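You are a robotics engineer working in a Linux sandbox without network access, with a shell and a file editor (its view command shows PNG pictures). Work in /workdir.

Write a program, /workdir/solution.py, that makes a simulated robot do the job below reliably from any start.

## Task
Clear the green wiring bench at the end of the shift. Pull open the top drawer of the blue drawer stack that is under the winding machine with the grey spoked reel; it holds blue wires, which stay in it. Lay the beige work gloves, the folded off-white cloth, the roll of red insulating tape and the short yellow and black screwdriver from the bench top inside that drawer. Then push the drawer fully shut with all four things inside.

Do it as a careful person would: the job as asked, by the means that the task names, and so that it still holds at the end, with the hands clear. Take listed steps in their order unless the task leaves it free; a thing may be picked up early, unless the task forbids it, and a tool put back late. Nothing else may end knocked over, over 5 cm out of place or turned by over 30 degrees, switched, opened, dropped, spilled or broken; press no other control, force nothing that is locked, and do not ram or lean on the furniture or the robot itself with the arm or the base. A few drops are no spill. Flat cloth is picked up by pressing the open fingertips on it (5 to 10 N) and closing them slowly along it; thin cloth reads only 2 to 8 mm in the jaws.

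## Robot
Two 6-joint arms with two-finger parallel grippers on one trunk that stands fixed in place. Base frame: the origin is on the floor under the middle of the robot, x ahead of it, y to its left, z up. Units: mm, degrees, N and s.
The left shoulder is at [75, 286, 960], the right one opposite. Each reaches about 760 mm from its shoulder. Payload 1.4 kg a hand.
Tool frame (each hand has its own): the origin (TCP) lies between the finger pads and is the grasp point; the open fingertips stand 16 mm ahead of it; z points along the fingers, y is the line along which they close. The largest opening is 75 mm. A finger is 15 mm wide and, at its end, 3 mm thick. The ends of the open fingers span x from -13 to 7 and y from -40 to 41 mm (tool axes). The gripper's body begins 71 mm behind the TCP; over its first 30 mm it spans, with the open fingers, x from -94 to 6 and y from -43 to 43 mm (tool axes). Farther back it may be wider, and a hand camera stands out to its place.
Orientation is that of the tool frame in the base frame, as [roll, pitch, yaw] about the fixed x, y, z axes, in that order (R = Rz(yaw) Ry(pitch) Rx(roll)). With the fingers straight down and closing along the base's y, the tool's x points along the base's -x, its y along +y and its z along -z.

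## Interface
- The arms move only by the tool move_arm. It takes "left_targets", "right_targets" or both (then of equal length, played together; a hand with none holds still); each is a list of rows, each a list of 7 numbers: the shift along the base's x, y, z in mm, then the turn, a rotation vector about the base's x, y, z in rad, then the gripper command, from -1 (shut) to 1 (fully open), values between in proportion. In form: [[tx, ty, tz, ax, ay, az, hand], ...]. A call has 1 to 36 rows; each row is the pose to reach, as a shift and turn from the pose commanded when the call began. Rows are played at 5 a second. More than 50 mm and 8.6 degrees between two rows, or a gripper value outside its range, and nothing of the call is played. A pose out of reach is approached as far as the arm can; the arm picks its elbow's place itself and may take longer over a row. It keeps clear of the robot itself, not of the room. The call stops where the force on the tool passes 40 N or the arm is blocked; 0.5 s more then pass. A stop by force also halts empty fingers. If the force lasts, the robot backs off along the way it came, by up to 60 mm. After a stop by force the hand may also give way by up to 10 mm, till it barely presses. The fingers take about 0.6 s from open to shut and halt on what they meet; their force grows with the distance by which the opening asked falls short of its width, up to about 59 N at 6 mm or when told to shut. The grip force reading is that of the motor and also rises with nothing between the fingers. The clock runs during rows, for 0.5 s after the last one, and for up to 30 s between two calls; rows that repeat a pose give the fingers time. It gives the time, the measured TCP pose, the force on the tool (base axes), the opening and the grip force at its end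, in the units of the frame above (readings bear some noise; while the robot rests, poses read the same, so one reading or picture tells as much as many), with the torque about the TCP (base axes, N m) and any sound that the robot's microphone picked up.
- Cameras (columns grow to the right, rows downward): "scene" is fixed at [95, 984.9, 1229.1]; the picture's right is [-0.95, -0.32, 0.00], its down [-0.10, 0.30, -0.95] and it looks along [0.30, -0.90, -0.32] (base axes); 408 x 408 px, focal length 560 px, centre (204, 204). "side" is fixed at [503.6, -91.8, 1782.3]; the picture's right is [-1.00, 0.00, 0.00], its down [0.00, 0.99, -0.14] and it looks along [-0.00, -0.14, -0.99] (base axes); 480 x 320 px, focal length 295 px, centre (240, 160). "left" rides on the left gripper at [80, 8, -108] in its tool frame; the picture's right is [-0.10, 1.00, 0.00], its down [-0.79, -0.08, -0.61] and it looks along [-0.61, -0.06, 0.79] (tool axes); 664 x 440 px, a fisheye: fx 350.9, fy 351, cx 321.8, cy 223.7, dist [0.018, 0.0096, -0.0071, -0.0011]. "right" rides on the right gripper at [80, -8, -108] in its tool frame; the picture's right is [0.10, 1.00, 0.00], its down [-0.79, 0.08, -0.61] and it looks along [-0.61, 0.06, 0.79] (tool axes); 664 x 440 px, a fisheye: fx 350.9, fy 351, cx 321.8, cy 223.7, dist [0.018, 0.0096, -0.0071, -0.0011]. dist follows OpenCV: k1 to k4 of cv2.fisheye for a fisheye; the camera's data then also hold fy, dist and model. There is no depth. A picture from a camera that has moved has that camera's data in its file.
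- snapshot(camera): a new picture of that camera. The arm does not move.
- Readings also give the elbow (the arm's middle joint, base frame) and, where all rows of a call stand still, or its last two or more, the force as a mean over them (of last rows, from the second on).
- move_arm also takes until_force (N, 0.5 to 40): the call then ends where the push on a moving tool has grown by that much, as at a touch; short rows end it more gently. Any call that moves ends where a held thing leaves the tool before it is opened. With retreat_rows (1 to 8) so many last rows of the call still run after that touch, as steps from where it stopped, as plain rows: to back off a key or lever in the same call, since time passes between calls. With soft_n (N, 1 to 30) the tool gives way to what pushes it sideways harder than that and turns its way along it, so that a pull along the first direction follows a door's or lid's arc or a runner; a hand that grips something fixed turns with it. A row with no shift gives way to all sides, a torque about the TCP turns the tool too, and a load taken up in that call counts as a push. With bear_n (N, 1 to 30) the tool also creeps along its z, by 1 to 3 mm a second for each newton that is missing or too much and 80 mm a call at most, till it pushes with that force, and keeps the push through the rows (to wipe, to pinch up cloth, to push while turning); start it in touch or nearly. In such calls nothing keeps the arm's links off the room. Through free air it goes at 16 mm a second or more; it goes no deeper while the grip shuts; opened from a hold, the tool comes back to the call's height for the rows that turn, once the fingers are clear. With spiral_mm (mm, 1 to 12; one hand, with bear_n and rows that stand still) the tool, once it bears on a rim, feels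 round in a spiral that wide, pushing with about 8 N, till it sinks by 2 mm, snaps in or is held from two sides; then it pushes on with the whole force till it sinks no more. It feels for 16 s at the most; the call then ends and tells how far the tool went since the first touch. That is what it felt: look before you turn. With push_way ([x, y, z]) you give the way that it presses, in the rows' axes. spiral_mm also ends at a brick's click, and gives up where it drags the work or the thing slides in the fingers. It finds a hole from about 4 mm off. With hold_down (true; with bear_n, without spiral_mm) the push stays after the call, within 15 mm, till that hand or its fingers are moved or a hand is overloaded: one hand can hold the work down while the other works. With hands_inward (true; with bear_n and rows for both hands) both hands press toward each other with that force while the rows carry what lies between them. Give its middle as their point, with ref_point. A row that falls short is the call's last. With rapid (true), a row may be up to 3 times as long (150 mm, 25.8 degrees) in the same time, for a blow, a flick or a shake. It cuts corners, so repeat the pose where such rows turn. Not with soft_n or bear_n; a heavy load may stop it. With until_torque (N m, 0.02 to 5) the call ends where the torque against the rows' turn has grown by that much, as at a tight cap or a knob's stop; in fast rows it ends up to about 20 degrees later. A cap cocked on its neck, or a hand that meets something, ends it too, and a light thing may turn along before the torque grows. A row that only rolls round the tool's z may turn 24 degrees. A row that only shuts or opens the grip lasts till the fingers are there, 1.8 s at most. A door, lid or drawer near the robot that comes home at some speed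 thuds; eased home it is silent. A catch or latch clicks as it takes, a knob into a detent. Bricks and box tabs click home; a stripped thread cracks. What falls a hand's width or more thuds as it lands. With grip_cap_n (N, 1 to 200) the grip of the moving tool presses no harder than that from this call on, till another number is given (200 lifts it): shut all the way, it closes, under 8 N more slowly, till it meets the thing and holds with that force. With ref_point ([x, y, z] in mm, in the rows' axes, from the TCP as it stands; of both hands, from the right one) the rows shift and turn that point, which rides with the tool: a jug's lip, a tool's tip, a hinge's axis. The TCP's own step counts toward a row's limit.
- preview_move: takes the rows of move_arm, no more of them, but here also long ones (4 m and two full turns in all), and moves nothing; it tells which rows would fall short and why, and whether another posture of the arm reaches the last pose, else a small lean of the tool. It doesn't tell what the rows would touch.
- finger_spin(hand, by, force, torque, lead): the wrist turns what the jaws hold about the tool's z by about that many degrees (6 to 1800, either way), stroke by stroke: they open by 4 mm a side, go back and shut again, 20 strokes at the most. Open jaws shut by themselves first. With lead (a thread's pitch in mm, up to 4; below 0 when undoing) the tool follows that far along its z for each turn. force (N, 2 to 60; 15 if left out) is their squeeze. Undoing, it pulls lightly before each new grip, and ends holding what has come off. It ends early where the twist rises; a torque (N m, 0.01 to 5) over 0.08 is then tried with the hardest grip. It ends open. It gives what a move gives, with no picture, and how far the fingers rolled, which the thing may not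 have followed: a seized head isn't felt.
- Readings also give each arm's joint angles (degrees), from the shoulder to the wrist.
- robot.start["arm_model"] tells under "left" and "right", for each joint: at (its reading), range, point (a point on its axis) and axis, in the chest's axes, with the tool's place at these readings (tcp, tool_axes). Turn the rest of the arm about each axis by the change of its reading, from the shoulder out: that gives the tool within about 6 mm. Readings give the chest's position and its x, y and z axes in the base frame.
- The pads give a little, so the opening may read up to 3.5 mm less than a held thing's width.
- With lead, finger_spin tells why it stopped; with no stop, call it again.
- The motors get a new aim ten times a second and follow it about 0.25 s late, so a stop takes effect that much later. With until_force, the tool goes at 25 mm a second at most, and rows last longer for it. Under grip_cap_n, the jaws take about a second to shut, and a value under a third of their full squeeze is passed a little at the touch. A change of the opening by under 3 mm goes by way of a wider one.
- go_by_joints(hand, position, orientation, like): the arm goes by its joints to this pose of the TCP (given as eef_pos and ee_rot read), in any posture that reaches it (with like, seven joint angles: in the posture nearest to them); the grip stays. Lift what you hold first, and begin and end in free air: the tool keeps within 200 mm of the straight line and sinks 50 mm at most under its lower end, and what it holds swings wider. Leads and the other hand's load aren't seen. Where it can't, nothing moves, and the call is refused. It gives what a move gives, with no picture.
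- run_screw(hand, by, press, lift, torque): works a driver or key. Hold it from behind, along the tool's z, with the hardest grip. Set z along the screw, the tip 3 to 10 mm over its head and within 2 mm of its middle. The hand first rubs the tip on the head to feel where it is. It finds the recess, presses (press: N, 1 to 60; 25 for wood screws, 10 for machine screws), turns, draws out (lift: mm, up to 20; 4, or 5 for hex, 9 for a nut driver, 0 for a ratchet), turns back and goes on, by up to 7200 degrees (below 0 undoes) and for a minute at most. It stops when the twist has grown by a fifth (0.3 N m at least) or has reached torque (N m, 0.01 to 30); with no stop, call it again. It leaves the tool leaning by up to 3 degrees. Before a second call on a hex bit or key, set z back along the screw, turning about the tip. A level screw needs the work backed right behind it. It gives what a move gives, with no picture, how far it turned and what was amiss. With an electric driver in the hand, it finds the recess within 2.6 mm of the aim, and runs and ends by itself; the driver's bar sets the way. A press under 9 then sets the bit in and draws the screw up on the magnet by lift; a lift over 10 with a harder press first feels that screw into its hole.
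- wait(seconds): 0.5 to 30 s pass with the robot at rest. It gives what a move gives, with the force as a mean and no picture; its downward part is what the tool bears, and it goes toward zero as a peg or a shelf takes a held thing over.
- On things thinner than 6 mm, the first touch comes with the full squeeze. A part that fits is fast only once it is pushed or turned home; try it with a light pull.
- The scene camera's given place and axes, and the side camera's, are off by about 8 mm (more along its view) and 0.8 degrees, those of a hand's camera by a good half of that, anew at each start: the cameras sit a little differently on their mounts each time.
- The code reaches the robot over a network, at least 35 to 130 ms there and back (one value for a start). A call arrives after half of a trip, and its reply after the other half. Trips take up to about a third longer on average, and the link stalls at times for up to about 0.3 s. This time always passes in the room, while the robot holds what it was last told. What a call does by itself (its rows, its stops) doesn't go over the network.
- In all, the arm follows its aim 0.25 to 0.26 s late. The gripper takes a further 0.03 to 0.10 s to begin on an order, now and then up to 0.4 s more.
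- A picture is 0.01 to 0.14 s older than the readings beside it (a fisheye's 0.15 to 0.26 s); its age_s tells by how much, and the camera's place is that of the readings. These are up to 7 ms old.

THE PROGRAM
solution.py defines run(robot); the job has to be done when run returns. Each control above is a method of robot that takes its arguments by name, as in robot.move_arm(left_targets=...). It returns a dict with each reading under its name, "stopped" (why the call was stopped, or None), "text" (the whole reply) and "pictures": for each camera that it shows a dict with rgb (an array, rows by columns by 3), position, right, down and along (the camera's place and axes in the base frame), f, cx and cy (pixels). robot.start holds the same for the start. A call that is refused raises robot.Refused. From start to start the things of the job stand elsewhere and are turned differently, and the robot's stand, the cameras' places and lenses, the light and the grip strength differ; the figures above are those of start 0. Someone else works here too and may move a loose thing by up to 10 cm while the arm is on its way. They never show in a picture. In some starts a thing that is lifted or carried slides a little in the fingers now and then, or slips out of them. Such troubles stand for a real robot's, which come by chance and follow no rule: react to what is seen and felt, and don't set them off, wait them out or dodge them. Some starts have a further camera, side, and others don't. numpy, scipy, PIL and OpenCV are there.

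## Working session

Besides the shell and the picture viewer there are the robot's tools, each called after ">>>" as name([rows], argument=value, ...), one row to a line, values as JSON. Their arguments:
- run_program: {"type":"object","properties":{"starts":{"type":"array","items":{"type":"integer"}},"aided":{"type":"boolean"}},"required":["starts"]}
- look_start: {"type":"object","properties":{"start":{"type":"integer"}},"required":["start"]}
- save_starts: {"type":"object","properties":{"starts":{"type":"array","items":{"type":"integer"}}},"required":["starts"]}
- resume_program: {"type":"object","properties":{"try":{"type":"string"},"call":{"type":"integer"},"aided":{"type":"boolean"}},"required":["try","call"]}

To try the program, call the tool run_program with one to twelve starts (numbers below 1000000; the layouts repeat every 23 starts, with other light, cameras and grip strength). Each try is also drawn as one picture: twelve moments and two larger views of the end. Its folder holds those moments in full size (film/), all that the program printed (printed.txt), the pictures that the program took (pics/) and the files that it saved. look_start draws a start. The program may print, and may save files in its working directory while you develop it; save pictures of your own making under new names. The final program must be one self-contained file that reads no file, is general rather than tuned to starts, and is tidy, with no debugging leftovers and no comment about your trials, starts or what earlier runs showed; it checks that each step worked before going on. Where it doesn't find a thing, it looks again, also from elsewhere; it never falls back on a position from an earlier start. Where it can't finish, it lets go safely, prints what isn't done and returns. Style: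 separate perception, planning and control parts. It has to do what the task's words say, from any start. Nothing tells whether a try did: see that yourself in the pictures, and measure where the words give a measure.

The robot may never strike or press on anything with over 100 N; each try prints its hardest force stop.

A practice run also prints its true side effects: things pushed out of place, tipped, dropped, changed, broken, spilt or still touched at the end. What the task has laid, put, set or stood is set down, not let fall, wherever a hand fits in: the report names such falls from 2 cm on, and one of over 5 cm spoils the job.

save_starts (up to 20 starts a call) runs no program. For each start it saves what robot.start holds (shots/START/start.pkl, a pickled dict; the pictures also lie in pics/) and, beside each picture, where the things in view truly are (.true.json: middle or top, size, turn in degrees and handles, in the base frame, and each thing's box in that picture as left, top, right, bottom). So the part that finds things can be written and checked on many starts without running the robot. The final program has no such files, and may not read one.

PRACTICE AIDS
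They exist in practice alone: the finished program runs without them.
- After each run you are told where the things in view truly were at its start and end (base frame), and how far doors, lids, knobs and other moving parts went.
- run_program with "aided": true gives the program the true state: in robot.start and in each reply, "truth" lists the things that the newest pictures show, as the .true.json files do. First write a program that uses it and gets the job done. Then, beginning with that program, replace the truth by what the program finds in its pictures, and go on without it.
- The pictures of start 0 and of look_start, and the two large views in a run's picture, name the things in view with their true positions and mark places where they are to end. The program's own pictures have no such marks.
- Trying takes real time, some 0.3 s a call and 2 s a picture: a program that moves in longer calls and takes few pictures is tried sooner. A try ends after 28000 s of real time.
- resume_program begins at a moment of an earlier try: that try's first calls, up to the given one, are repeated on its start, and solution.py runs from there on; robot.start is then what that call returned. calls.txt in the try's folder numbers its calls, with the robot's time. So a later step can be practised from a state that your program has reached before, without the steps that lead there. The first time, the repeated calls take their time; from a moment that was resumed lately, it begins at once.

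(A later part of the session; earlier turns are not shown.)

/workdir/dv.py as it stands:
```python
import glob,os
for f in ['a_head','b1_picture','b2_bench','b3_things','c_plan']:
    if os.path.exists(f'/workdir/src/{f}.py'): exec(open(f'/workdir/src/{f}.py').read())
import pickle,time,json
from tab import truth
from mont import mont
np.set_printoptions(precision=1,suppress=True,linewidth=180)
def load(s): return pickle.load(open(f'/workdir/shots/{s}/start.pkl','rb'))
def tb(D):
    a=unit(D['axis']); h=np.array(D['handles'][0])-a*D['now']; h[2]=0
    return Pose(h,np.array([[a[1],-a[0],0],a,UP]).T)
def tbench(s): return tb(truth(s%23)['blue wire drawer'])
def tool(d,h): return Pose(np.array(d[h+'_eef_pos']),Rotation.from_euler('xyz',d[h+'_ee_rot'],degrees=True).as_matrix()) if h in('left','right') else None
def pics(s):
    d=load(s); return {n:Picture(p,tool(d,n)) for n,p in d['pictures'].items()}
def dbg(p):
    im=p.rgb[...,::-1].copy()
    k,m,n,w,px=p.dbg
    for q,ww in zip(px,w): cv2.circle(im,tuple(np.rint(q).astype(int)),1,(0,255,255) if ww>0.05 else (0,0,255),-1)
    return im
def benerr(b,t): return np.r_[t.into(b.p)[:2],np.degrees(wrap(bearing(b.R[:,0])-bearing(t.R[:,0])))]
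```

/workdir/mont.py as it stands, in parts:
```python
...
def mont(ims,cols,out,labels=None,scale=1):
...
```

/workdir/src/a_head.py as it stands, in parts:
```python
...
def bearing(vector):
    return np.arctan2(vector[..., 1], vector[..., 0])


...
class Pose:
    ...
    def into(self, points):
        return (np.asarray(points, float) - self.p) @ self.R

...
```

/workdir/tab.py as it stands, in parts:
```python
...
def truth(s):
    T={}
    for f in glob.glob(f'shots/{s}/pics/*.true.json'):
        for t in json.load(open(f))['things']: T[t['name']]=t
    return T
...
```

View /workdir/start0/pics/000_scene.png

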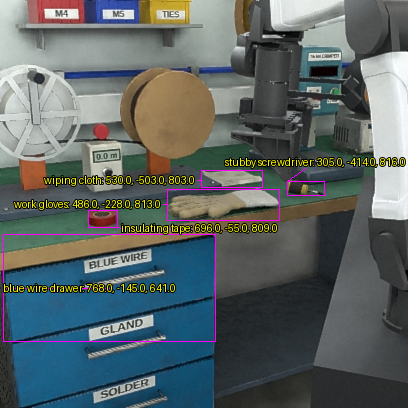

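```bash
cd /workdir; cat tab.py mont.py vw.py e3.py; ls runs/009_start0 runs/009_start0/pics | head -60; cat shots/0/pics/*scene*.true.json | head -120
```

```text
import pickle,json,glob,os,numpy as np
def truth(s):
    T={}
    for f in glob.glob(f'shots/{s}/pics/*.true.json'):
        for t in json.load(open(f))['things']: T[t['name']]=t
    return T
if __name__=='__main__':
  for s in sorted(int(x) for x in os.listdir('shots')):
    T=truth(s); d=pickle.load(open(f'shots/{s}/start.pkl','rb'))
    D=T['blue wire drawer']; a=np.array(D['axis'][:2]); a/=np.linalg.norm(a); h=np.array(D['handles'][0]); u=np.array([a[1],-a[0]])
    ang=np.degrees(np.arctan2(a[1],a[0]))
    def L(p): p=np.array(p[:2])-h[:2]; return '(%4d,%4d)'%(p@u,p@a)
    o=f"{s:2d} h={h} ang={ang:5.1f} "
    for n in ['work gloves','wiping cloth','insulating tape','stubby screwdriver']:
        t=T.get(n)
        if t: o+=f"{n.split()[1][:4]} {[int(x) for x in t['centre']]} {L(t['centre'])} y{t.get('yaw',0):.0f} "
        else: o+=n+' NONE '
    print(o, list(d['pictures']).__len__(), [n for n in T if n not in ['work gloves','wiping cloth','insulating tape','stubby screwdriver','blue wire drawer']].__len__())
import sys,cv2,numpy as np
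def mont(ims,cols,out,labels=None,scale=1):
    ims=[cv2.imread(i) if isinstance(i,str) else i for i in ims]
    ims=[cv2.resize(i,None,fx=scale,fy=scale,interpolation=cv2.INTER_AREA if scale<1 else cv2.INTER_CUBIC) if scale!=1 else i.copy() for i in ims]
    h=max(i.shape[0] for i in ims); w=max(i.shape[1] for i in ims)
    rows=(len(ims)+cols-1)//cols
    M=np.zeros((rows*h,cols*w,3),np.uint8)
    for k,i in enumerate(ims):
        if i.ndim==2: i=cv2.cvtColor(i,cv2.COLOR_GRAY2BGR)
        if labels: cv2.putText(i,str(labels[k]),(4,16),0,0.55,(0,255,255),2)
        M[k//cols*h:k//cols*h+i.shape[0],k%cols*w:k%cols*w+i.shape[1]]=i
    cv2.imwrite(out,M)
import sys,glob
from mont import mont
d=sorted(glob.glob('runs/%s*'%sys.argv[1]))[-1]
f=sorted(glob.glob(d+'/pics/*.png')); f=[x for x in f if '/000_' not in x]
if len(sys.argv)>2: f=eval('f[%s]'%sys.argv[2]) if ':' in sys.argv[2] else [x for x in f if int(x.split('/')[-1].split('_')[0]) in eval('[%s]'%sys.argv[2])]
sc=float(sys.argv[3]) if len(sys.argv)>3 else 0.7
mont(f,int(sys.argv[4]) if len(sys.argv)>4 else 4,'v/a.png',[x.split('/')[-1][:-4] for x in f],sc)
print(len(f))
def run(robot):
    L,R=Hand(robot,'left'),Hand(robot,'right')
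    B=true_bench(robot.start); room=Room(B)
    u,a=B.R[:,0],B.R[:,1]
    QUIET[0]=1
    try:
        goto(room,L,R,park(L))
        R.open_to(0)
        O=tool_axes(-UP,a)
        goto(room,R,L,Pose(B.out([-400,-165,865]),O)); snap(robot,R)
        for i,x in enumerate(range(-400,-110,20)):
            row=[]
            ys=list(range(-168,20,12))
            for y in ys[::(-1)**i]:
                P=Pose(B.out([x,y,862]),O)
                up=Pose(np.array([*R.aim.p[:2],862.]),O)
                R.play([R.aim.toward(up,.5),up,up,P,P,P]+[P.shifted(-UP*k) for k in (12,20,26,32)])
                if R.pose.p[2]<837: R.shift(-UP*20,6)
                row.append(R.pose.p[2]-816)
                REC.append((B.into(R.pose.p),T(R.reply,'gloves')))
            g=T(R.reply,'gloves')
            print(x,' '.join('%3d'%round(v) for v in row[::(-1)**i]),B.into(g['centre']),g['yaw'])
        R.shift(UP*70)
        snap(robot,R)
    finally: save()
runs/009_start0:
calls.txt
film
film.png
pics
printed.txt
rec.pkl
solution.py

runs/009_start0/pics:
000_left.json
000_left.png
000_right.json
000_right.png
000_scene.json
000_scene.png
000_side.json
000_side.png
018_left.json
018_left.png
024_left.json
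024_left.png
026_left.json
026_left.png
028_left.json
028_left.png
032_left.json
032_left.png
036_left.json
036_left.png
039_left.json
039_left.png
041_left.json
041_left.png
043_left.json
043_left.png
046_left.json
046_left.png
048_left.json
048_left.png
052_left.json
052_left.png
058_right.json
058_right.png
061_right.json
061_right.png
066_right.json
066_right.png
069_right.json
069_right.png
072_right.json
072_right.png
074_right.json
074_right.png
075_scene.json
075_scene.png
076_side.json
076_side.png
{"time_s": 0.0, "things": [{"name": "blue wire drawer", "centre": [768.0, -145.0, 641.0], "handles": [[616.0, 6.0, 699.0]], "moves": "slides", "axis": [-0.71, 0.71, 0.0], "now": 0.0, "shut_open": [0.0, 400.0], "box": [3, 234, 215, 341]}, {"name": "work gloves", "centre": [486.0, -228.0, 813.0], "size": [270.0, 161.0, 26.0], "yaw": 45.0, "tilt": 0, "foot_top_z": [800.0, 826.0], "box": [167, 189, 279, 220]}, {"name": "wiping cloth", "centre": [530.0, -503.0, 803.0], "corners": [[531.0, -409.0, 802.0], [439.0, -501.0, 801.0], [530.0, -595.0, 801.0], [621.0, -502.0, 801.0]], "top_z": 817.0, "own_corners": [[530.0, -595.0, 801.0], [535.0, -592.0, 803.0], [531.0, -589.0, 804.0], [526.0, -590.0, 806.0]], "lies_open": 0.27, "box": [201, 170, 262, 187]}, {"name": "insulating tape", "centre": [696.0, -55.0, 809.0], "size": [62.0, 62.0, 19.0], "yaw": 153.0, "tilt": 0, "foot_top_z": [800.0, 819.0], "box": [88, 210, 117, 227]}, {"name": "stubby screwdriver", "centre": [305.0, -414.0, 816.0], "size": [95.0, 36.0, 33.0], "yaw": 176.0, "tilt": 0, "foot_top_z": [800.0, 833.0], "handles": [[331.0, -415.0, 816.0]], "box": [287, 181, 324, 195]}, {"name": "terminal crimper power switch", "centre": [316.0, -599.0, 1030.0], "handles": [[312.0, -595.0, 1030.0]], "moves": "turns", "axis": [0.71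, -0.71, 0.0], "pivot": [325.0, -608.0, 1030.0], "now": 0.0, "shut_open": [0.0, 90.0]}]}
```

```bash
cd /workdir; python vw.py 009 0:20 0.6 5; cat runs/009_start0/printed.txt | head -120; sed -n '/^def run/,$p' runs/009_start0/solution.py
```

```text
20
  [2.2] r p=[ 249.9 -369.1  994.4] err=[ 0.7 -0.4  1.7] rot=[-0.1  0.5 -0.2] F=[ 3.4 -1.4  3. ] o=75.0 g=0.0   
  [21.5] l p=[352.4 266.3 697.9] err=[ 3.7 -7.  -1.1] rot=[-0.6 -0.8 -0.6] F=[ 3.5 -4.  -0.4] o=11.8 g=26.0   
  [23.3] l p=[353.7 266.3 697.6] err=[ 5.  -7.  -1.4] rot=[-0.6 -0.9 -0.8] F=[ 0.6 -0.4 -1. ] o=55.4 g=0.0 {'grip_cap_n': 200}  
  [24.5] l p=[326.1 294.  731.8] err=[ 0.1 -2.  -5.5] rot=[0.1 0.8 0.4] F=[ 0.6 -1.5 -4.5] o=55.4 g=0.1   
drawn 365.2
  [31.0] l p=[ 408.9 -133.6  820.8] err=[-0.7  0.5  3.9] rot=[ 0.5 -0.5 -0.1] F=[-0.7  1.6  5.1] o=55.4 g=0.1   
  [31.7] l p=[ 409.8 -134.2  816.1] err=[ 0.2 -0.1 -0.8] rot=[-0.3 -0.1  0. ] F=[-3.1  2.7  4.7] o=55.4 g=0.1   
  [33.8] l p=[ 410.2 -133.9  816.3] err=[ 0.6  0.2 -0.6] rot=[-0.2 -0.2  0. ] F=[ 0.1 -0.2 -0.2] o=60.4 g=0.1   
  [35.5] l p=[ 441.5 -166.2  818.4] err=[ 0.2 -0.4  5.4] rot=[-1.1 -0.6  0. ] F=[-4.4  3.1  5.7] o=60.4 g=0.0   
  [36.3] l p=[ 440.5 -166.6  811.1] err=[-0.8 -0.8 -1.9] rot=[ 0.1  0.3 -0. ] F=[-1.6  2.2  2.6] o=60.4 g=0.0   
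  [37.0] l p=[ 441.4 -165.9  811.1] err=[ 0.1 -0.1 -1.9] rot=[0.2 0.2 0.1] F=[-1.2 -0.2  0.2] o=60.4 g=0.0   
    gloves [-257.4  -73.5  813. ] 45.0 0 [800.0, 826.0]
  [38.9] l p=[ 441.4 -166.   810.8] err=[ 0.1 -0.2 -2.2] rot=[ 0.1  0.3 -0. ] F=[-2.3  1.9  2.9] o=25.8 g=58.4   
    gloves [-257.4  -73.5  814. ] 45.0 0 [798.0, 830.0]
  [40.9] l p=[ 439.7 -164.   822.9] err=[ -1.6   1.8 -20.1] rot=[1.5 1.5 0. ] F=[ 1.4 -2.8 -4.2] o=25.8 g=58.9   
    gloves [-257.4  -70.7  820. ] 45.0 10 [798.0, 841.0]
  [44.3] l p=[592.2  42.4 845.5] err=[ -4.   -0.4 -14.5] rot=[ 0.9  1.8 -0.2] F=[-2.8 -0.6 -0.4] o=25.8 g=59.1   
    gloves [ -4.2 -31.1 819. ] 45.0 31 [772.0, 865.0]
  [46.1] l p=[531.2 108.2 838. ] err=[ 26.9 -26.5 -22. ] rot=[-3.5 -1.7  1.2] F=[-0.7  1.1  1.3] o=25.8 g=58.9  stopped in row 7 (left hand): the force on the tool passed its limit a {'stops so far': '1, the hardest at 40 N'}
    gloves [  7.8  78.5 774. ] 47.0 52 [693.0, 856.0]
  [47.9] l p=[530.3 107.7 761.3] err=[-2.3  1.3  1.3] rot=[-0.1 -0.2 -0.2] F=[-1.   1.  -0.8] o=25.8 g=58.8   {'stops so far': '1, the hardest at 40 N'}
    gloves [  8.5 106.1 691. ] 45.0 69 [605.0, 776.0]
  [49.6] l p=[588.1  50.6 738.3] err=[-1.   0.8  3.3] rot=[-0.2 -0.8 -0.6] F=[-6.8  1.7  2.5] o=25.8 g=59.0   {'stops so far': '1, the hardest at 40 N'}
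    gloves [  9.2  34.6 677. ] 45.0 71 [601.0, 753.0]
  [50.7] l p=[589.2  50.6 738.2] err=[ 0.1  0.8 33.2] rot=[-0.4 -0.8 -0.6] F=[ 1.3  0.  -0.7] o=25.8 g=58.7 {'until_force': 4} stopped in row 2 (left hand): the force on the tool changed by as much {'stops so far': '1, the hardest at 40 N'}
    gloves [  7.8  33.2 677. ] 45.0 70 [601.0, 753.0]
  [51.6] l p=[581.8  57.1 727.1] err=[ 0.5 -1.4  6.5] rot=[ 0.1 -0.1  0.2] F=[-0.4  0.4  2.1] o=32.8 g=0.4   {'stops so far': '1, the hardest at 40 N'}
    gloves [  7.1  41.  669. ] 45.0 56 [596.0, 742.0]
  [52.7] l p=[574.3  63.9 707.7] err=[ 0.3 -1.9  5. ] rot=[ 0.3 -0.   0. ] F=[ 0.7 -1.  -0.5] o=39.8 g=0.2   {'stops so far': '1, the hardest at 40 N'}
    gloves [  7.1  41.  660. ] 45.0 41 [596.0, 724.0]
  [53.7] l p=[570.4  69.8 689.3] err=[ 1.9 -1.5  5.7] rot=[ 0.4 -0.1  0.2] F=[ 0.6 -0.4  0.9] o=47.8 g=0.3   {'stops so far': '1, the hardest at 40 N'}
    gloves [  7.1  41.  651. ] 44.0 29 [596.0, 705.0]
  [54.7] l p=[562.   73.8 665. ] err=[-3.  -1.   1.5] rot=[0.6 0.6 0.1] F=[-6.1  0.2  4.4] o=56.8 g=0.3   {'stops so far': '1, the hardest at 40 N'}
    gloves [  6.4  46.  637. ] 44.0 6 [597.0, 678.0]
  [55.7] l p=[560.6  75.  653.2] err=[-3.2 -1.   2.5] rot=[0.6 0.4 0.2] F=[-2.9  1.1  2.6] o=66.0 g=0.5   {'stops so far': '1, the hardest at 40 N'}
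    gloves [  7.8  48.8 635. ] 43.0 6 [598.0, 673.0]
  [57.7] l p=[537.2  96.9 641.9] err=[-5.4 -0.3 -8.8] rot=[0.6 1.2 0.4] F=[ 4.1 -1.2 -4.1] o=66.0 g=0.0   {'stops so far': '1, the hardest at 40 N'}
    gloves [  7.1  50.9 618. ] 38.0 0 [605.0, 631.0]
  [59.9] l p=[489.9 149.1 776.8] err=[ 0.4 -1.2 -3.8] rot=[ 0.4 -0.   0.4] F=[ 4.3 -1.5 -3.4] o=66.0 g=0.1   {'stops so far': '1, the hardest at 40 N'}
    gloves [  7.1  50.9 618. ] 38.0 0 [605.0, 631.0]
  [65.1] l p=[129.9 489.1 993.2] err=[ 0.9 -0.4  0.5] rot=[-1.2  0.   0.2] F=[-0.2 -0.2 -1.1] o=66.0 g=0.1   {'stops so far': '1, the hardest at 40 N'}
  [65.9] l p=[128.5 490.3 995.6] err=[-0.5  0.8  2.9] rot=[-0.  -0.1 -0.2] F=[1.1 0.8 0.7] o=66.0 g=0.1   {'stops so far': '1, the hardest at 40 N'}
  [68.9] r p=[ 484.9 -468.3  882.4] err=[-3.8 -0.5  2.4] rot=[ 0.   0.1 -0.7] F=[-7.5  1.3 -0.7] o=75.0 g=0.1   {'stops so far': '1, the hardest at 40 N'}
  [69.6] r p=[ 487.9 -466.9  879.8] err=[-0.8  0.9 -0.2] rot=[-0.1  0.2  0.1] F=[-8.7  1.4 -0.9] o=75.0 g=0.1   {'stops so far': '1, the hardest at 40 N'}
  [70.8] r p=[ 493.1 -468.5  838.1] err=[ 4.4 -0.7  3.1] rot=[-0.3 -0.7  0.1] F=[ 0.9 -0.4  0.6] o=75.0 g=0.1   {'stops so far': '1, the hardest at 40 N'}
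  [73.2] r p=[ 493.9 -469.4  819.7] err=[ 5.2 -1.6 19.7] rot=[-0.4 -1.  -0. ] F=[ 0.5 -0.2  1.3] o=75.0 g=0.1 {'until_force': 6} stopped in row 8 (right hand): the force on the tool changed by as muc {'stops so far': '1, the hardest at 40 N'}
  [74.5] r p=[ 495.8 -469.9  818.6] err=[ 1.9 -0.5 13.9] rot=[-0.2 -0.5  0.1] F=[ 5.7 -1.9  6.7] o=75.0 g=0.0   {'stops so far': '1, the hardest at 40 N'}
  [84.0] r p=[ 502.6 -474.8  820. ] err=[ 8.7 -5.4 15.3] rot=[-1.7 -2.1  0.1] F=[-2.3  0.7  4. ] o=6.4 g=11.2   {'stops so far': '1, the hardest at 40 N'}
  [85.2] r p=[ 502.6 -474.8  820. ] err=[ 8.7 -5.4 15.3] rot=[-1.8 -2.1  0.1] F=[-2.   0.6  3.8] o=6.4 g=10.8   {'stops so far': '1, the hardest at 40 N'}
   cloth [-418.6 -287.1  807. ] 831.0 0.21 [[-458.0, -225.0, 807.0], [-490.0, -339.0, 801.0], [-361.0, -351.0, 801.0], [-363.0, -235.0, 810.0]] [[-490.0, -339.0, 801.0], [-484.0, -340.0, 803.0], [-484.0, -336.0, 804.0], [-487.0, -332.0, 806.0]]
  [87.2] r p=[ 491.8 -469.7  853.8] err=[ -2.1  -0.3 -10.9] rot=[-0.1  1.   0.1] F=[ 0.6 -1.  -2.3] o=6.0 g=7.9   {'stops so far': '1, the hardest at 40 N'}
   cloth [-423.6 -268.   823. ] 863.0 0.18 [[-469.0, -217.0, 842.0], [-495.0, -311.0, 801.0], [-365.0, -325.0, 801.0], [-368.0, -223.0, 843.0]] [[-495.0, -311.0, 801.0], [-489.0, -313.0, 803.0], [-489.0, -309.0, 804.0], [-491.0, -303.0, 806.0]]
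  [89.2] r p=[ 478.5 -457.3  914.5] err=[ -1.3  -2.  -10.2] rot=[-0.1  1.1  0.2] F=[ 3.9 -2.3 -1.6] o=6.0 g=8.1   {'stops so far': '1, the hardest at 40 N'}
   cloth [-422.8 -234.8  871. ] 924.0 0.08 [[-471.0, -201.0, 901.0], [-486.0, -241.0, 824.0], [-368.0, -279.0, 826.0], [-365.0, -212.0, 907.0]] [[-486.0, -223.0, 807.0], [-482.0, -225.0, 810.0], [-484.0, -240.0, 814.0], [-486.0, -241.0, 824.0]]
  [91.4] r p=[ 451.7 -429.5  975.2] err=[ 0.2 -2.5 -9.5] rot=[-0.1  1.   0.2] F=[ 0.6 -1.6 -2.4] o=6.0 g=7.9   {'stops so far': '1, the hardest at 40 N'}
   cloth [-421.4 -195.2  933. ] 985.0 0.08 [[-470.0, -161.0, 962.0], [-484.0, -199.0, 885.0], [-366.0, -239.0, 886.0], [-363.0, -174.0, 968.0]] [[-484.0, -176.0, 869.0], [-481.0, -178.0, 872.0], [-482.0, -197.0, 875.0], [-484.0, -199.0, 885.0]]
def run(robot):
    L,R=Hand(robot,'left'),Hand(robot,'right')
    B=true_bench(robot.start); room=Room(B)
    u,a=B.R[:,0],B.R[:,1]
    gl=lambda: show(L,B,'gloves'); cl=lambda: show(R,B,'cloth')
    try:
        goto(room,R,L,R.arm.pose(np.radians([-20,105,100,85,0,0])))
        open_drawer(room,L,R)
        way=slope(a,5)
        G=Pose(B.out([-245,2,813]),tool_axes(way,-UP))
        goto(room,L,R,G.shifted(-way*45)); snap(robot,L,'gl')
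        L.open_to(60); L.line(G,8); L.settle(G); snap(robot,L,'gl'); gl()
        L.open_to(0,5); gl(); snap(robot,L,'gl')
        L.shift(UP*30,5); gl(); snap(robot,L,'gl')
        L.line(Pose(B.out([12,40,860]),tool_axes(slope(a,8),-UP)),20); gl()
        L.line(Pose(B.out([12,170,860]),tool_axes(slope(a,30),-UP)),20); gl(); snap(robot,L,'gl')
        L.line(Pose(B.out([12,130,760]),tool_axes(slope(a,42),-UP)),15); gl()
        L.line(Pose(B.out([12,50,735]),tool_axes(slope(a,42),-UP)),15); gl(); snap(robot,L,'gl')
        L.shift(-UP*30,4,until_force=4); gl()
        far=L.aim.p+slope(a,42)*150
        for t,w in [(34,33),(26,40),(18,48),(10,57),(5,66)]:
            L.play([Pose(far-slope(a,t)*148,L.aim.R)]*2,[w/37.5-1]*2); gl(); snap(robot,L,'gl')
        L.shift(a*30,5); gl()
        L.shift(-slope(a,60)*150); gl(); snap(robot,L,'gl')
        goto(room,L,R,park(L))
        P=Pose(B.out([-425,-245,880]),tool_axes(-UP,a))
        goto(room,R,L,P); snap(robot,R,'cloth')
        R.shift(-UP*45); snap(robot,R,'cloth')
        R.shift(-UP*35,4,until_force=6)
        R.shift(-UP*15,5)
        R.play([R.aim]*12,list(np.linspace(1,-1,12))); snap(robot,R,'cloth')
        R.open_to(0); cl()
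        for k in range(3):
            R.shift(UP*60+a*20*k,10); cl(); snap(robot,R,'cloth')
        snap(robot,R,'cloth','scene');snap(robot,R,'cloth','side')
    finally: save()
```

View /workdir/v/a.png

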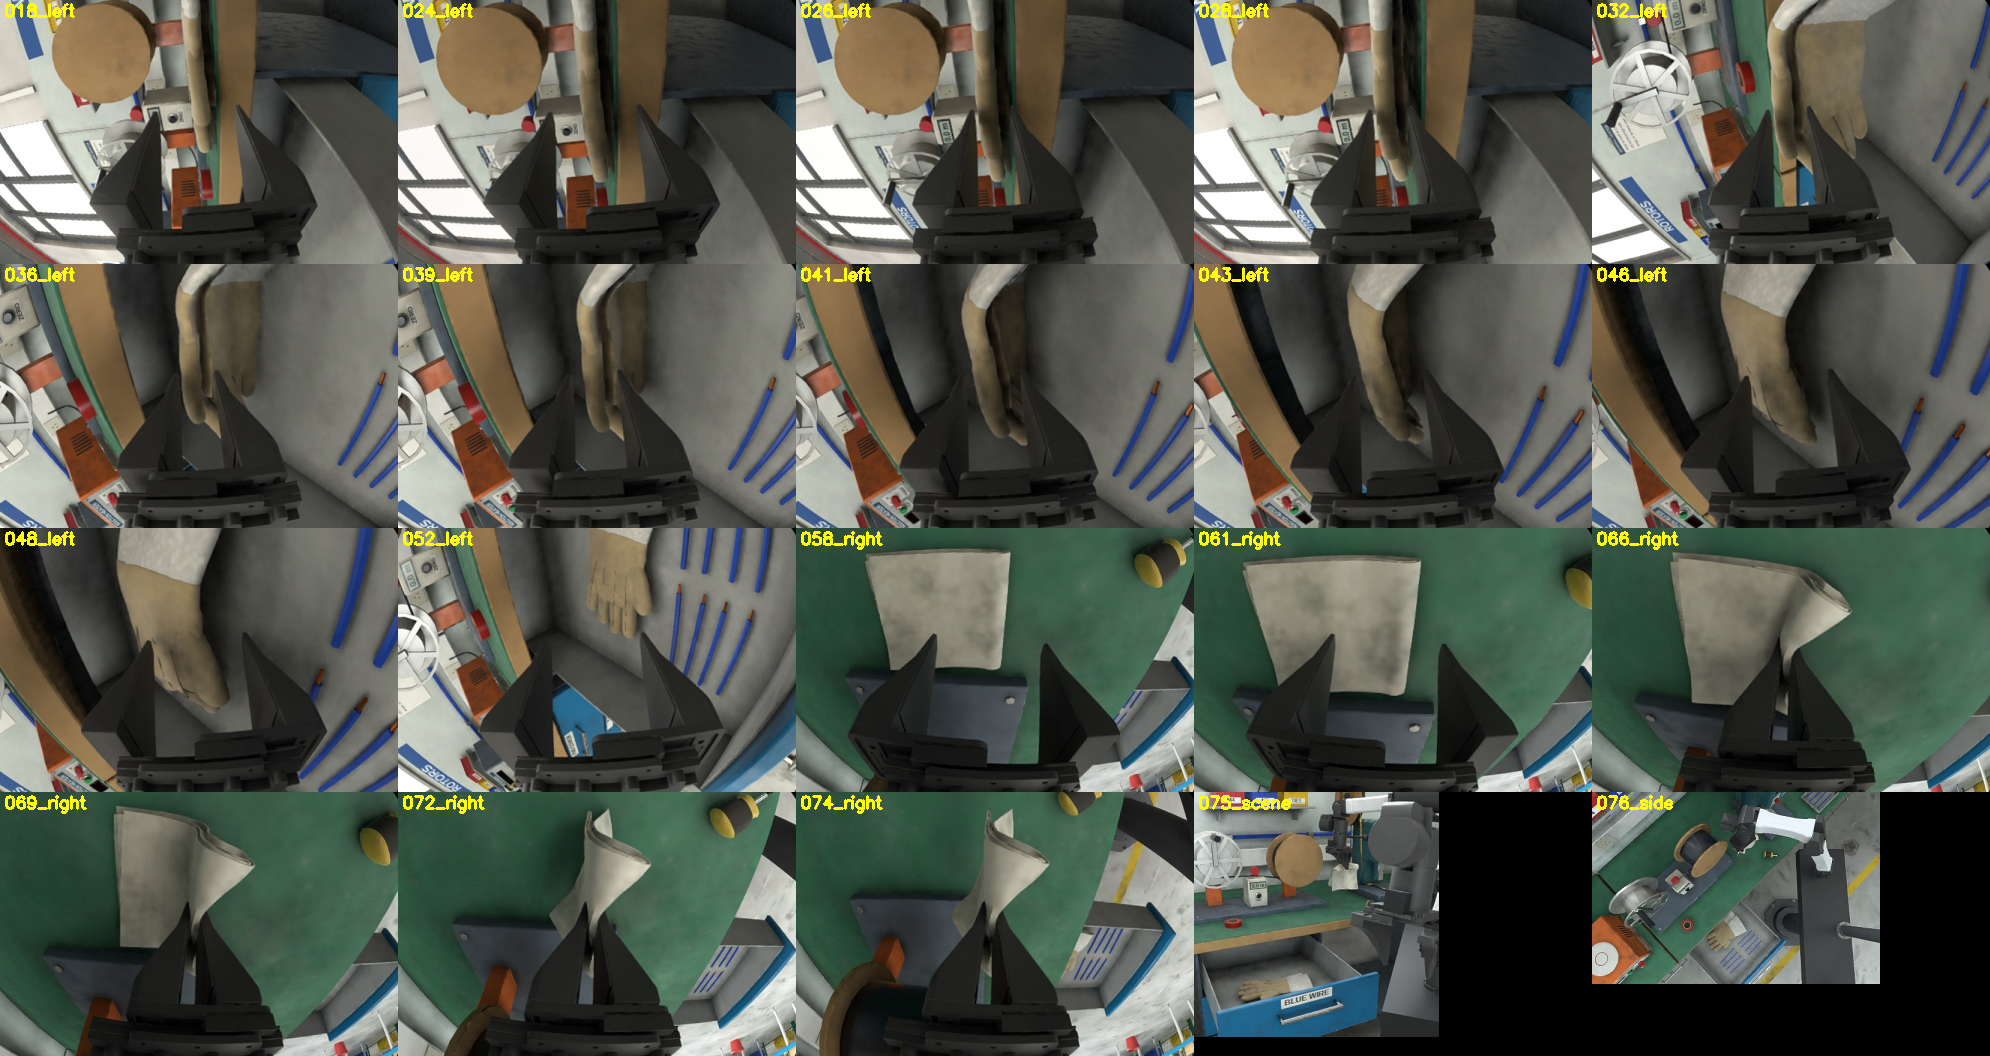

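```bash
cd /workdir; cat > t5.py <<'E'
from dv import *
for s in range(23):
    T=truth(s); B=tbench(s)
    o=f"{s:2d} h={B.p[:2]} Lbase={B.into([60,300,0])[:2]} Rbase={B.into([60,-300,0])[:2]} "
    for n in ['work gloves','wiping cloth','insulating tape','stubby screwdriver']:
        t=T.get(n)
        if not t: o+=' NONE'; continue
        c=np.array(t['centre']); l=B.into(c)
        o+=f"| {n.split()[1][:4]} ({l[0]:.0f},{l[1]:.0f}) L{np.hypot(c[0]-60,c[1]-300):.0f} R{np.hypot(c[0]-60,c[1]+300):.0f} "
        if 'driver' in n: o+='y%.0f'%np.degrees(bearing(B.R.T@(np.array(t['handles'][0])-c)))
    print(o)
E
python t5.py; ls runs/009_start0/film; grep -n "" runs/009_start0/calls.txt | sed -n 25,40p | cut -c1-200
```

```text
 0 h=[616.   6.] Lbase=[-185.3  601. ] Rbase=[-609.5  176.8] | glov (-257,-74) L678 R432 | clot (-421,-299) L930 R512 | tape (13,-100) L728 R682 | scre (-517,-77) L755 R270 y-47
 1 h=[616. -64.] Lbase=[-135.8  650.5] Rbase=[-560.   226.3] | glov (-257,-74) L734 R426 | clot (-421,-299) L991 R544 | tape (49,-141) L812 R711 | scre (-491,-137) L864 R370 y68
 2 h=[531. 190.] Lbase=[110. 471.] Rbase=[-490.  471.] | glov (-257,-73) L656 R592 | clot (-420,-299) L935 R773 | tape (22,-79) L557 R751 | scre (-509,-97) L840 R568 y-148
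 3 h=[ 510. -100.] Lbase=[-35.4 601. ] Rbase=[-459.6  176.8] | glov (-257,-74) L710 R322 | clot (-421,-299) L979 R477 | tape (45,-117) L722 R583 | scre (-460,-141) L855 R317 y137
 4 h=[581. -29.] Lbase=[-135.8  601. ] Rbase=[-560.   176.8] | glov (-258,-73) L685 R392 | clot (-421,-299) L944 R496 | tape (-37,-95) L703 R590 | scre (-518,-100) L799 R280 y-54
 5 h=[581. -29.] Lbase=[-135.8  601. ] Rbase=[-560.   176.8] | glov (-258,-73) L685 R392 | clot (-421,-299) L944 R496 | tape (7,-163) L777 R661 | scre (-525,-69) L775 R248 y-13
 6 h=[651. -29.] Lbase=[-185.3  650.5] Rbase=[-609.5  226.3] | glov (-257,-74) L728 R462 | clot (-420,-300) L979 R559 | tape (82,-115) L810 R771 | scre (-510,-74) L794 R317 y0
 7 h=[581. -29.] Lbase=[-135.8  601. ] Rbase=[-560.   176.8] | glov (-258,-73) L685 R392 | clot (-421,-299) L944 R496 | tape (19,-86) L704 R636 | scre (-569,-64) L794 R241 y-88
 8 h=[ 510. -170.] Lbase=[ 14.1 650.5] Rbase=[-410.1  226.3] | glov (-257,-74) L773 R336 | clot (-421,-299) L1044 R525 | tape (13,-136) L787 R558 | scre (-501,-60) L878 R301 y158
 9 h=[651. -29.] Lbase=[-185.3  650.5] Rbase=[-609.5  226.3] | glov (-257,-74) L728 R462 | clot (-420,-300) L979 R559 | tape (42,-99) L783 R729 | scre (-493,-66) L780 R314 y-43
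10 h=[581. -29.] Lbase=[-135.8  601. ] Rbase=[-560.   176.8] | glov (-258,-73) L685 R392 | clot (-421,-299) L944 R496 | tape (-46,-168) L774 R619 | scre (-474,-69) L751 R261 y-135
11 h=[651. -29.] Lbase=[-185.3  650.5] Rbase=[-609.5  226.3] | glov (-257,-74) L728 R462 | clot (-420,-300) L979 R559 | tape (45,-76) L763 R721 | scre (-449,-176) L868 R433 y87
12 h=[651.  42.] Lbase=[-235.5  600.3] Rbase=[-659.7  176.1] | glov (-257,-74) L674 R473 | clot (-420,-300) L919 R533 | tape (-14,-106) L740 R705 | scre (-525,-81) L740 R290 y-58
13 h=[581. -29.] Lbase=[-135.8  601. ] Rbase=[-560.   176.8] | glov (-258,-73) L685 R392 | clot (-421,-299) L944 R496 | tape (-11,-105) L717 R618 | scre (-480,-158) L833 R344 y-126
14 h=[581. -29.] Lbase=[-135.8  601. ] Rbase=[-560.   176.8] | glov (-258,-73) L685 R392 | clot (-421,-299) L944 R496 | tape (17,-122) L739 R650 | scre (-530,-86) L792 R264 y-131
15 h=[531. 190.] Lbase=[110. 471.] Rbase=[-490.  471.] | glov (-257,-73) L656 R592 | clot (-420,-299) L935 R773 | tape (77,-111) L583 R813 | scre (-482,-124) L839 R595 y-37
16 h=[581. -29.] Lbase=[-135.8  601. ] Rbase=[-560.   176.8] | glov (-258,-73) L685 R392 | clot (-421,-299) L944 R496 | tape (-34,-139) L747 R613 | scre (-489,-68) L757 R255 y-34
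17 h=[581. -29.] Lbase=[-135.8  601. ] Rbase=[-560.   176.8] | glov (-258,-73) L685 R392 | clot (-421,-299) L944 R496 | tape (-16,-165) L775 R642 | scre (-508,-60) L759 R242 y-101
18 h=[531. 190.] Lbase=[110. 471.] Rbase=[-490.  471.] | glov (-257,-73) L656 R592 | clot (-420,-299) L935 R773 | tape (-8,-95) L578 R743 | scre (-529,-56) L828 R528 y-90
19 h=[616.   6.] Lbase=[-185.3  601. ] Rbase=[-609.5  176.8] | glov (-257,-74) L678 R432 | clot (-421,-299) L930 R512 | tape (62,-53) L699 R709 | scre (-520,-88) L766 R280 y-153
20 h=[ 581. -170.] Lbase=[-36.1 700.7] Rbase=[-460.3  276.5] | glov (-258,-73) L805 R404 | clot (-421,-299) L1071 R577 | tape (52,-158) L864 R672 | scre (-534,-80) L926 R364 y-5
21 h=[581. -29.] Lbase=[-135.8  601. ] Rbase=[-560.   176.8] | glov (-258,-73) L685 R392 | clot (-421,-299) L944 R496 | tape (23,-151) L768 R669 | scre (-476,-83) L764 R273 y34
22 h=[581. -29.] Lbase=[-135.8  601. ] Rbase=[-560.   176.8] | glov (-258,-73) L685 R392 | clot (-421,-299) L944 R496 | tape (-33,-79) L688 R586 | scre (-519,-81) L782 R261 y56
00_0s.png
01_6s.png
02_22s.png
03_31s.png
04_36s.png
05_50s.png
06_55s.png
07_65s.png
08_71s.png
09_84s.png
10_92s.png
11_92s.png
25:25 46.1 s move_arm
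26:26 46.1 s snapshot
27:27 47.9 s move_arm
28:28 49.6 s move_arm
29:29 49.7 s snapshot
30:30 50.7 s move_arm
31:31 51.6 s move_arm
32:32 51.7 s snapshot
33:33 52.7 s move_arm
34:34 52.7 s snapshot
35:35 53.7 s move_arm
36:36 53.7 s snapshot
37:37 54.7 s move_arm
38:38 54.8 s snapshot
39:39 55.7 s move_arm
40:40 55.8 s snapshot
```

```bash
cd /workdir; python - <<'E'
import cv2
from mont import mont
d='runs/009_start0/'
print(cv2.imread(d+'film/05_50s.png').shape)
mont([d+'film/04_36s.png',d+'film/05_50s.png',d+'pics/028_left.png',d+'pics/032_left.png',d+'pics/036_left.png',d+'pics/052_left.png'],3,'v/a.png')
E
```

```text
(400, 640, 3)
```

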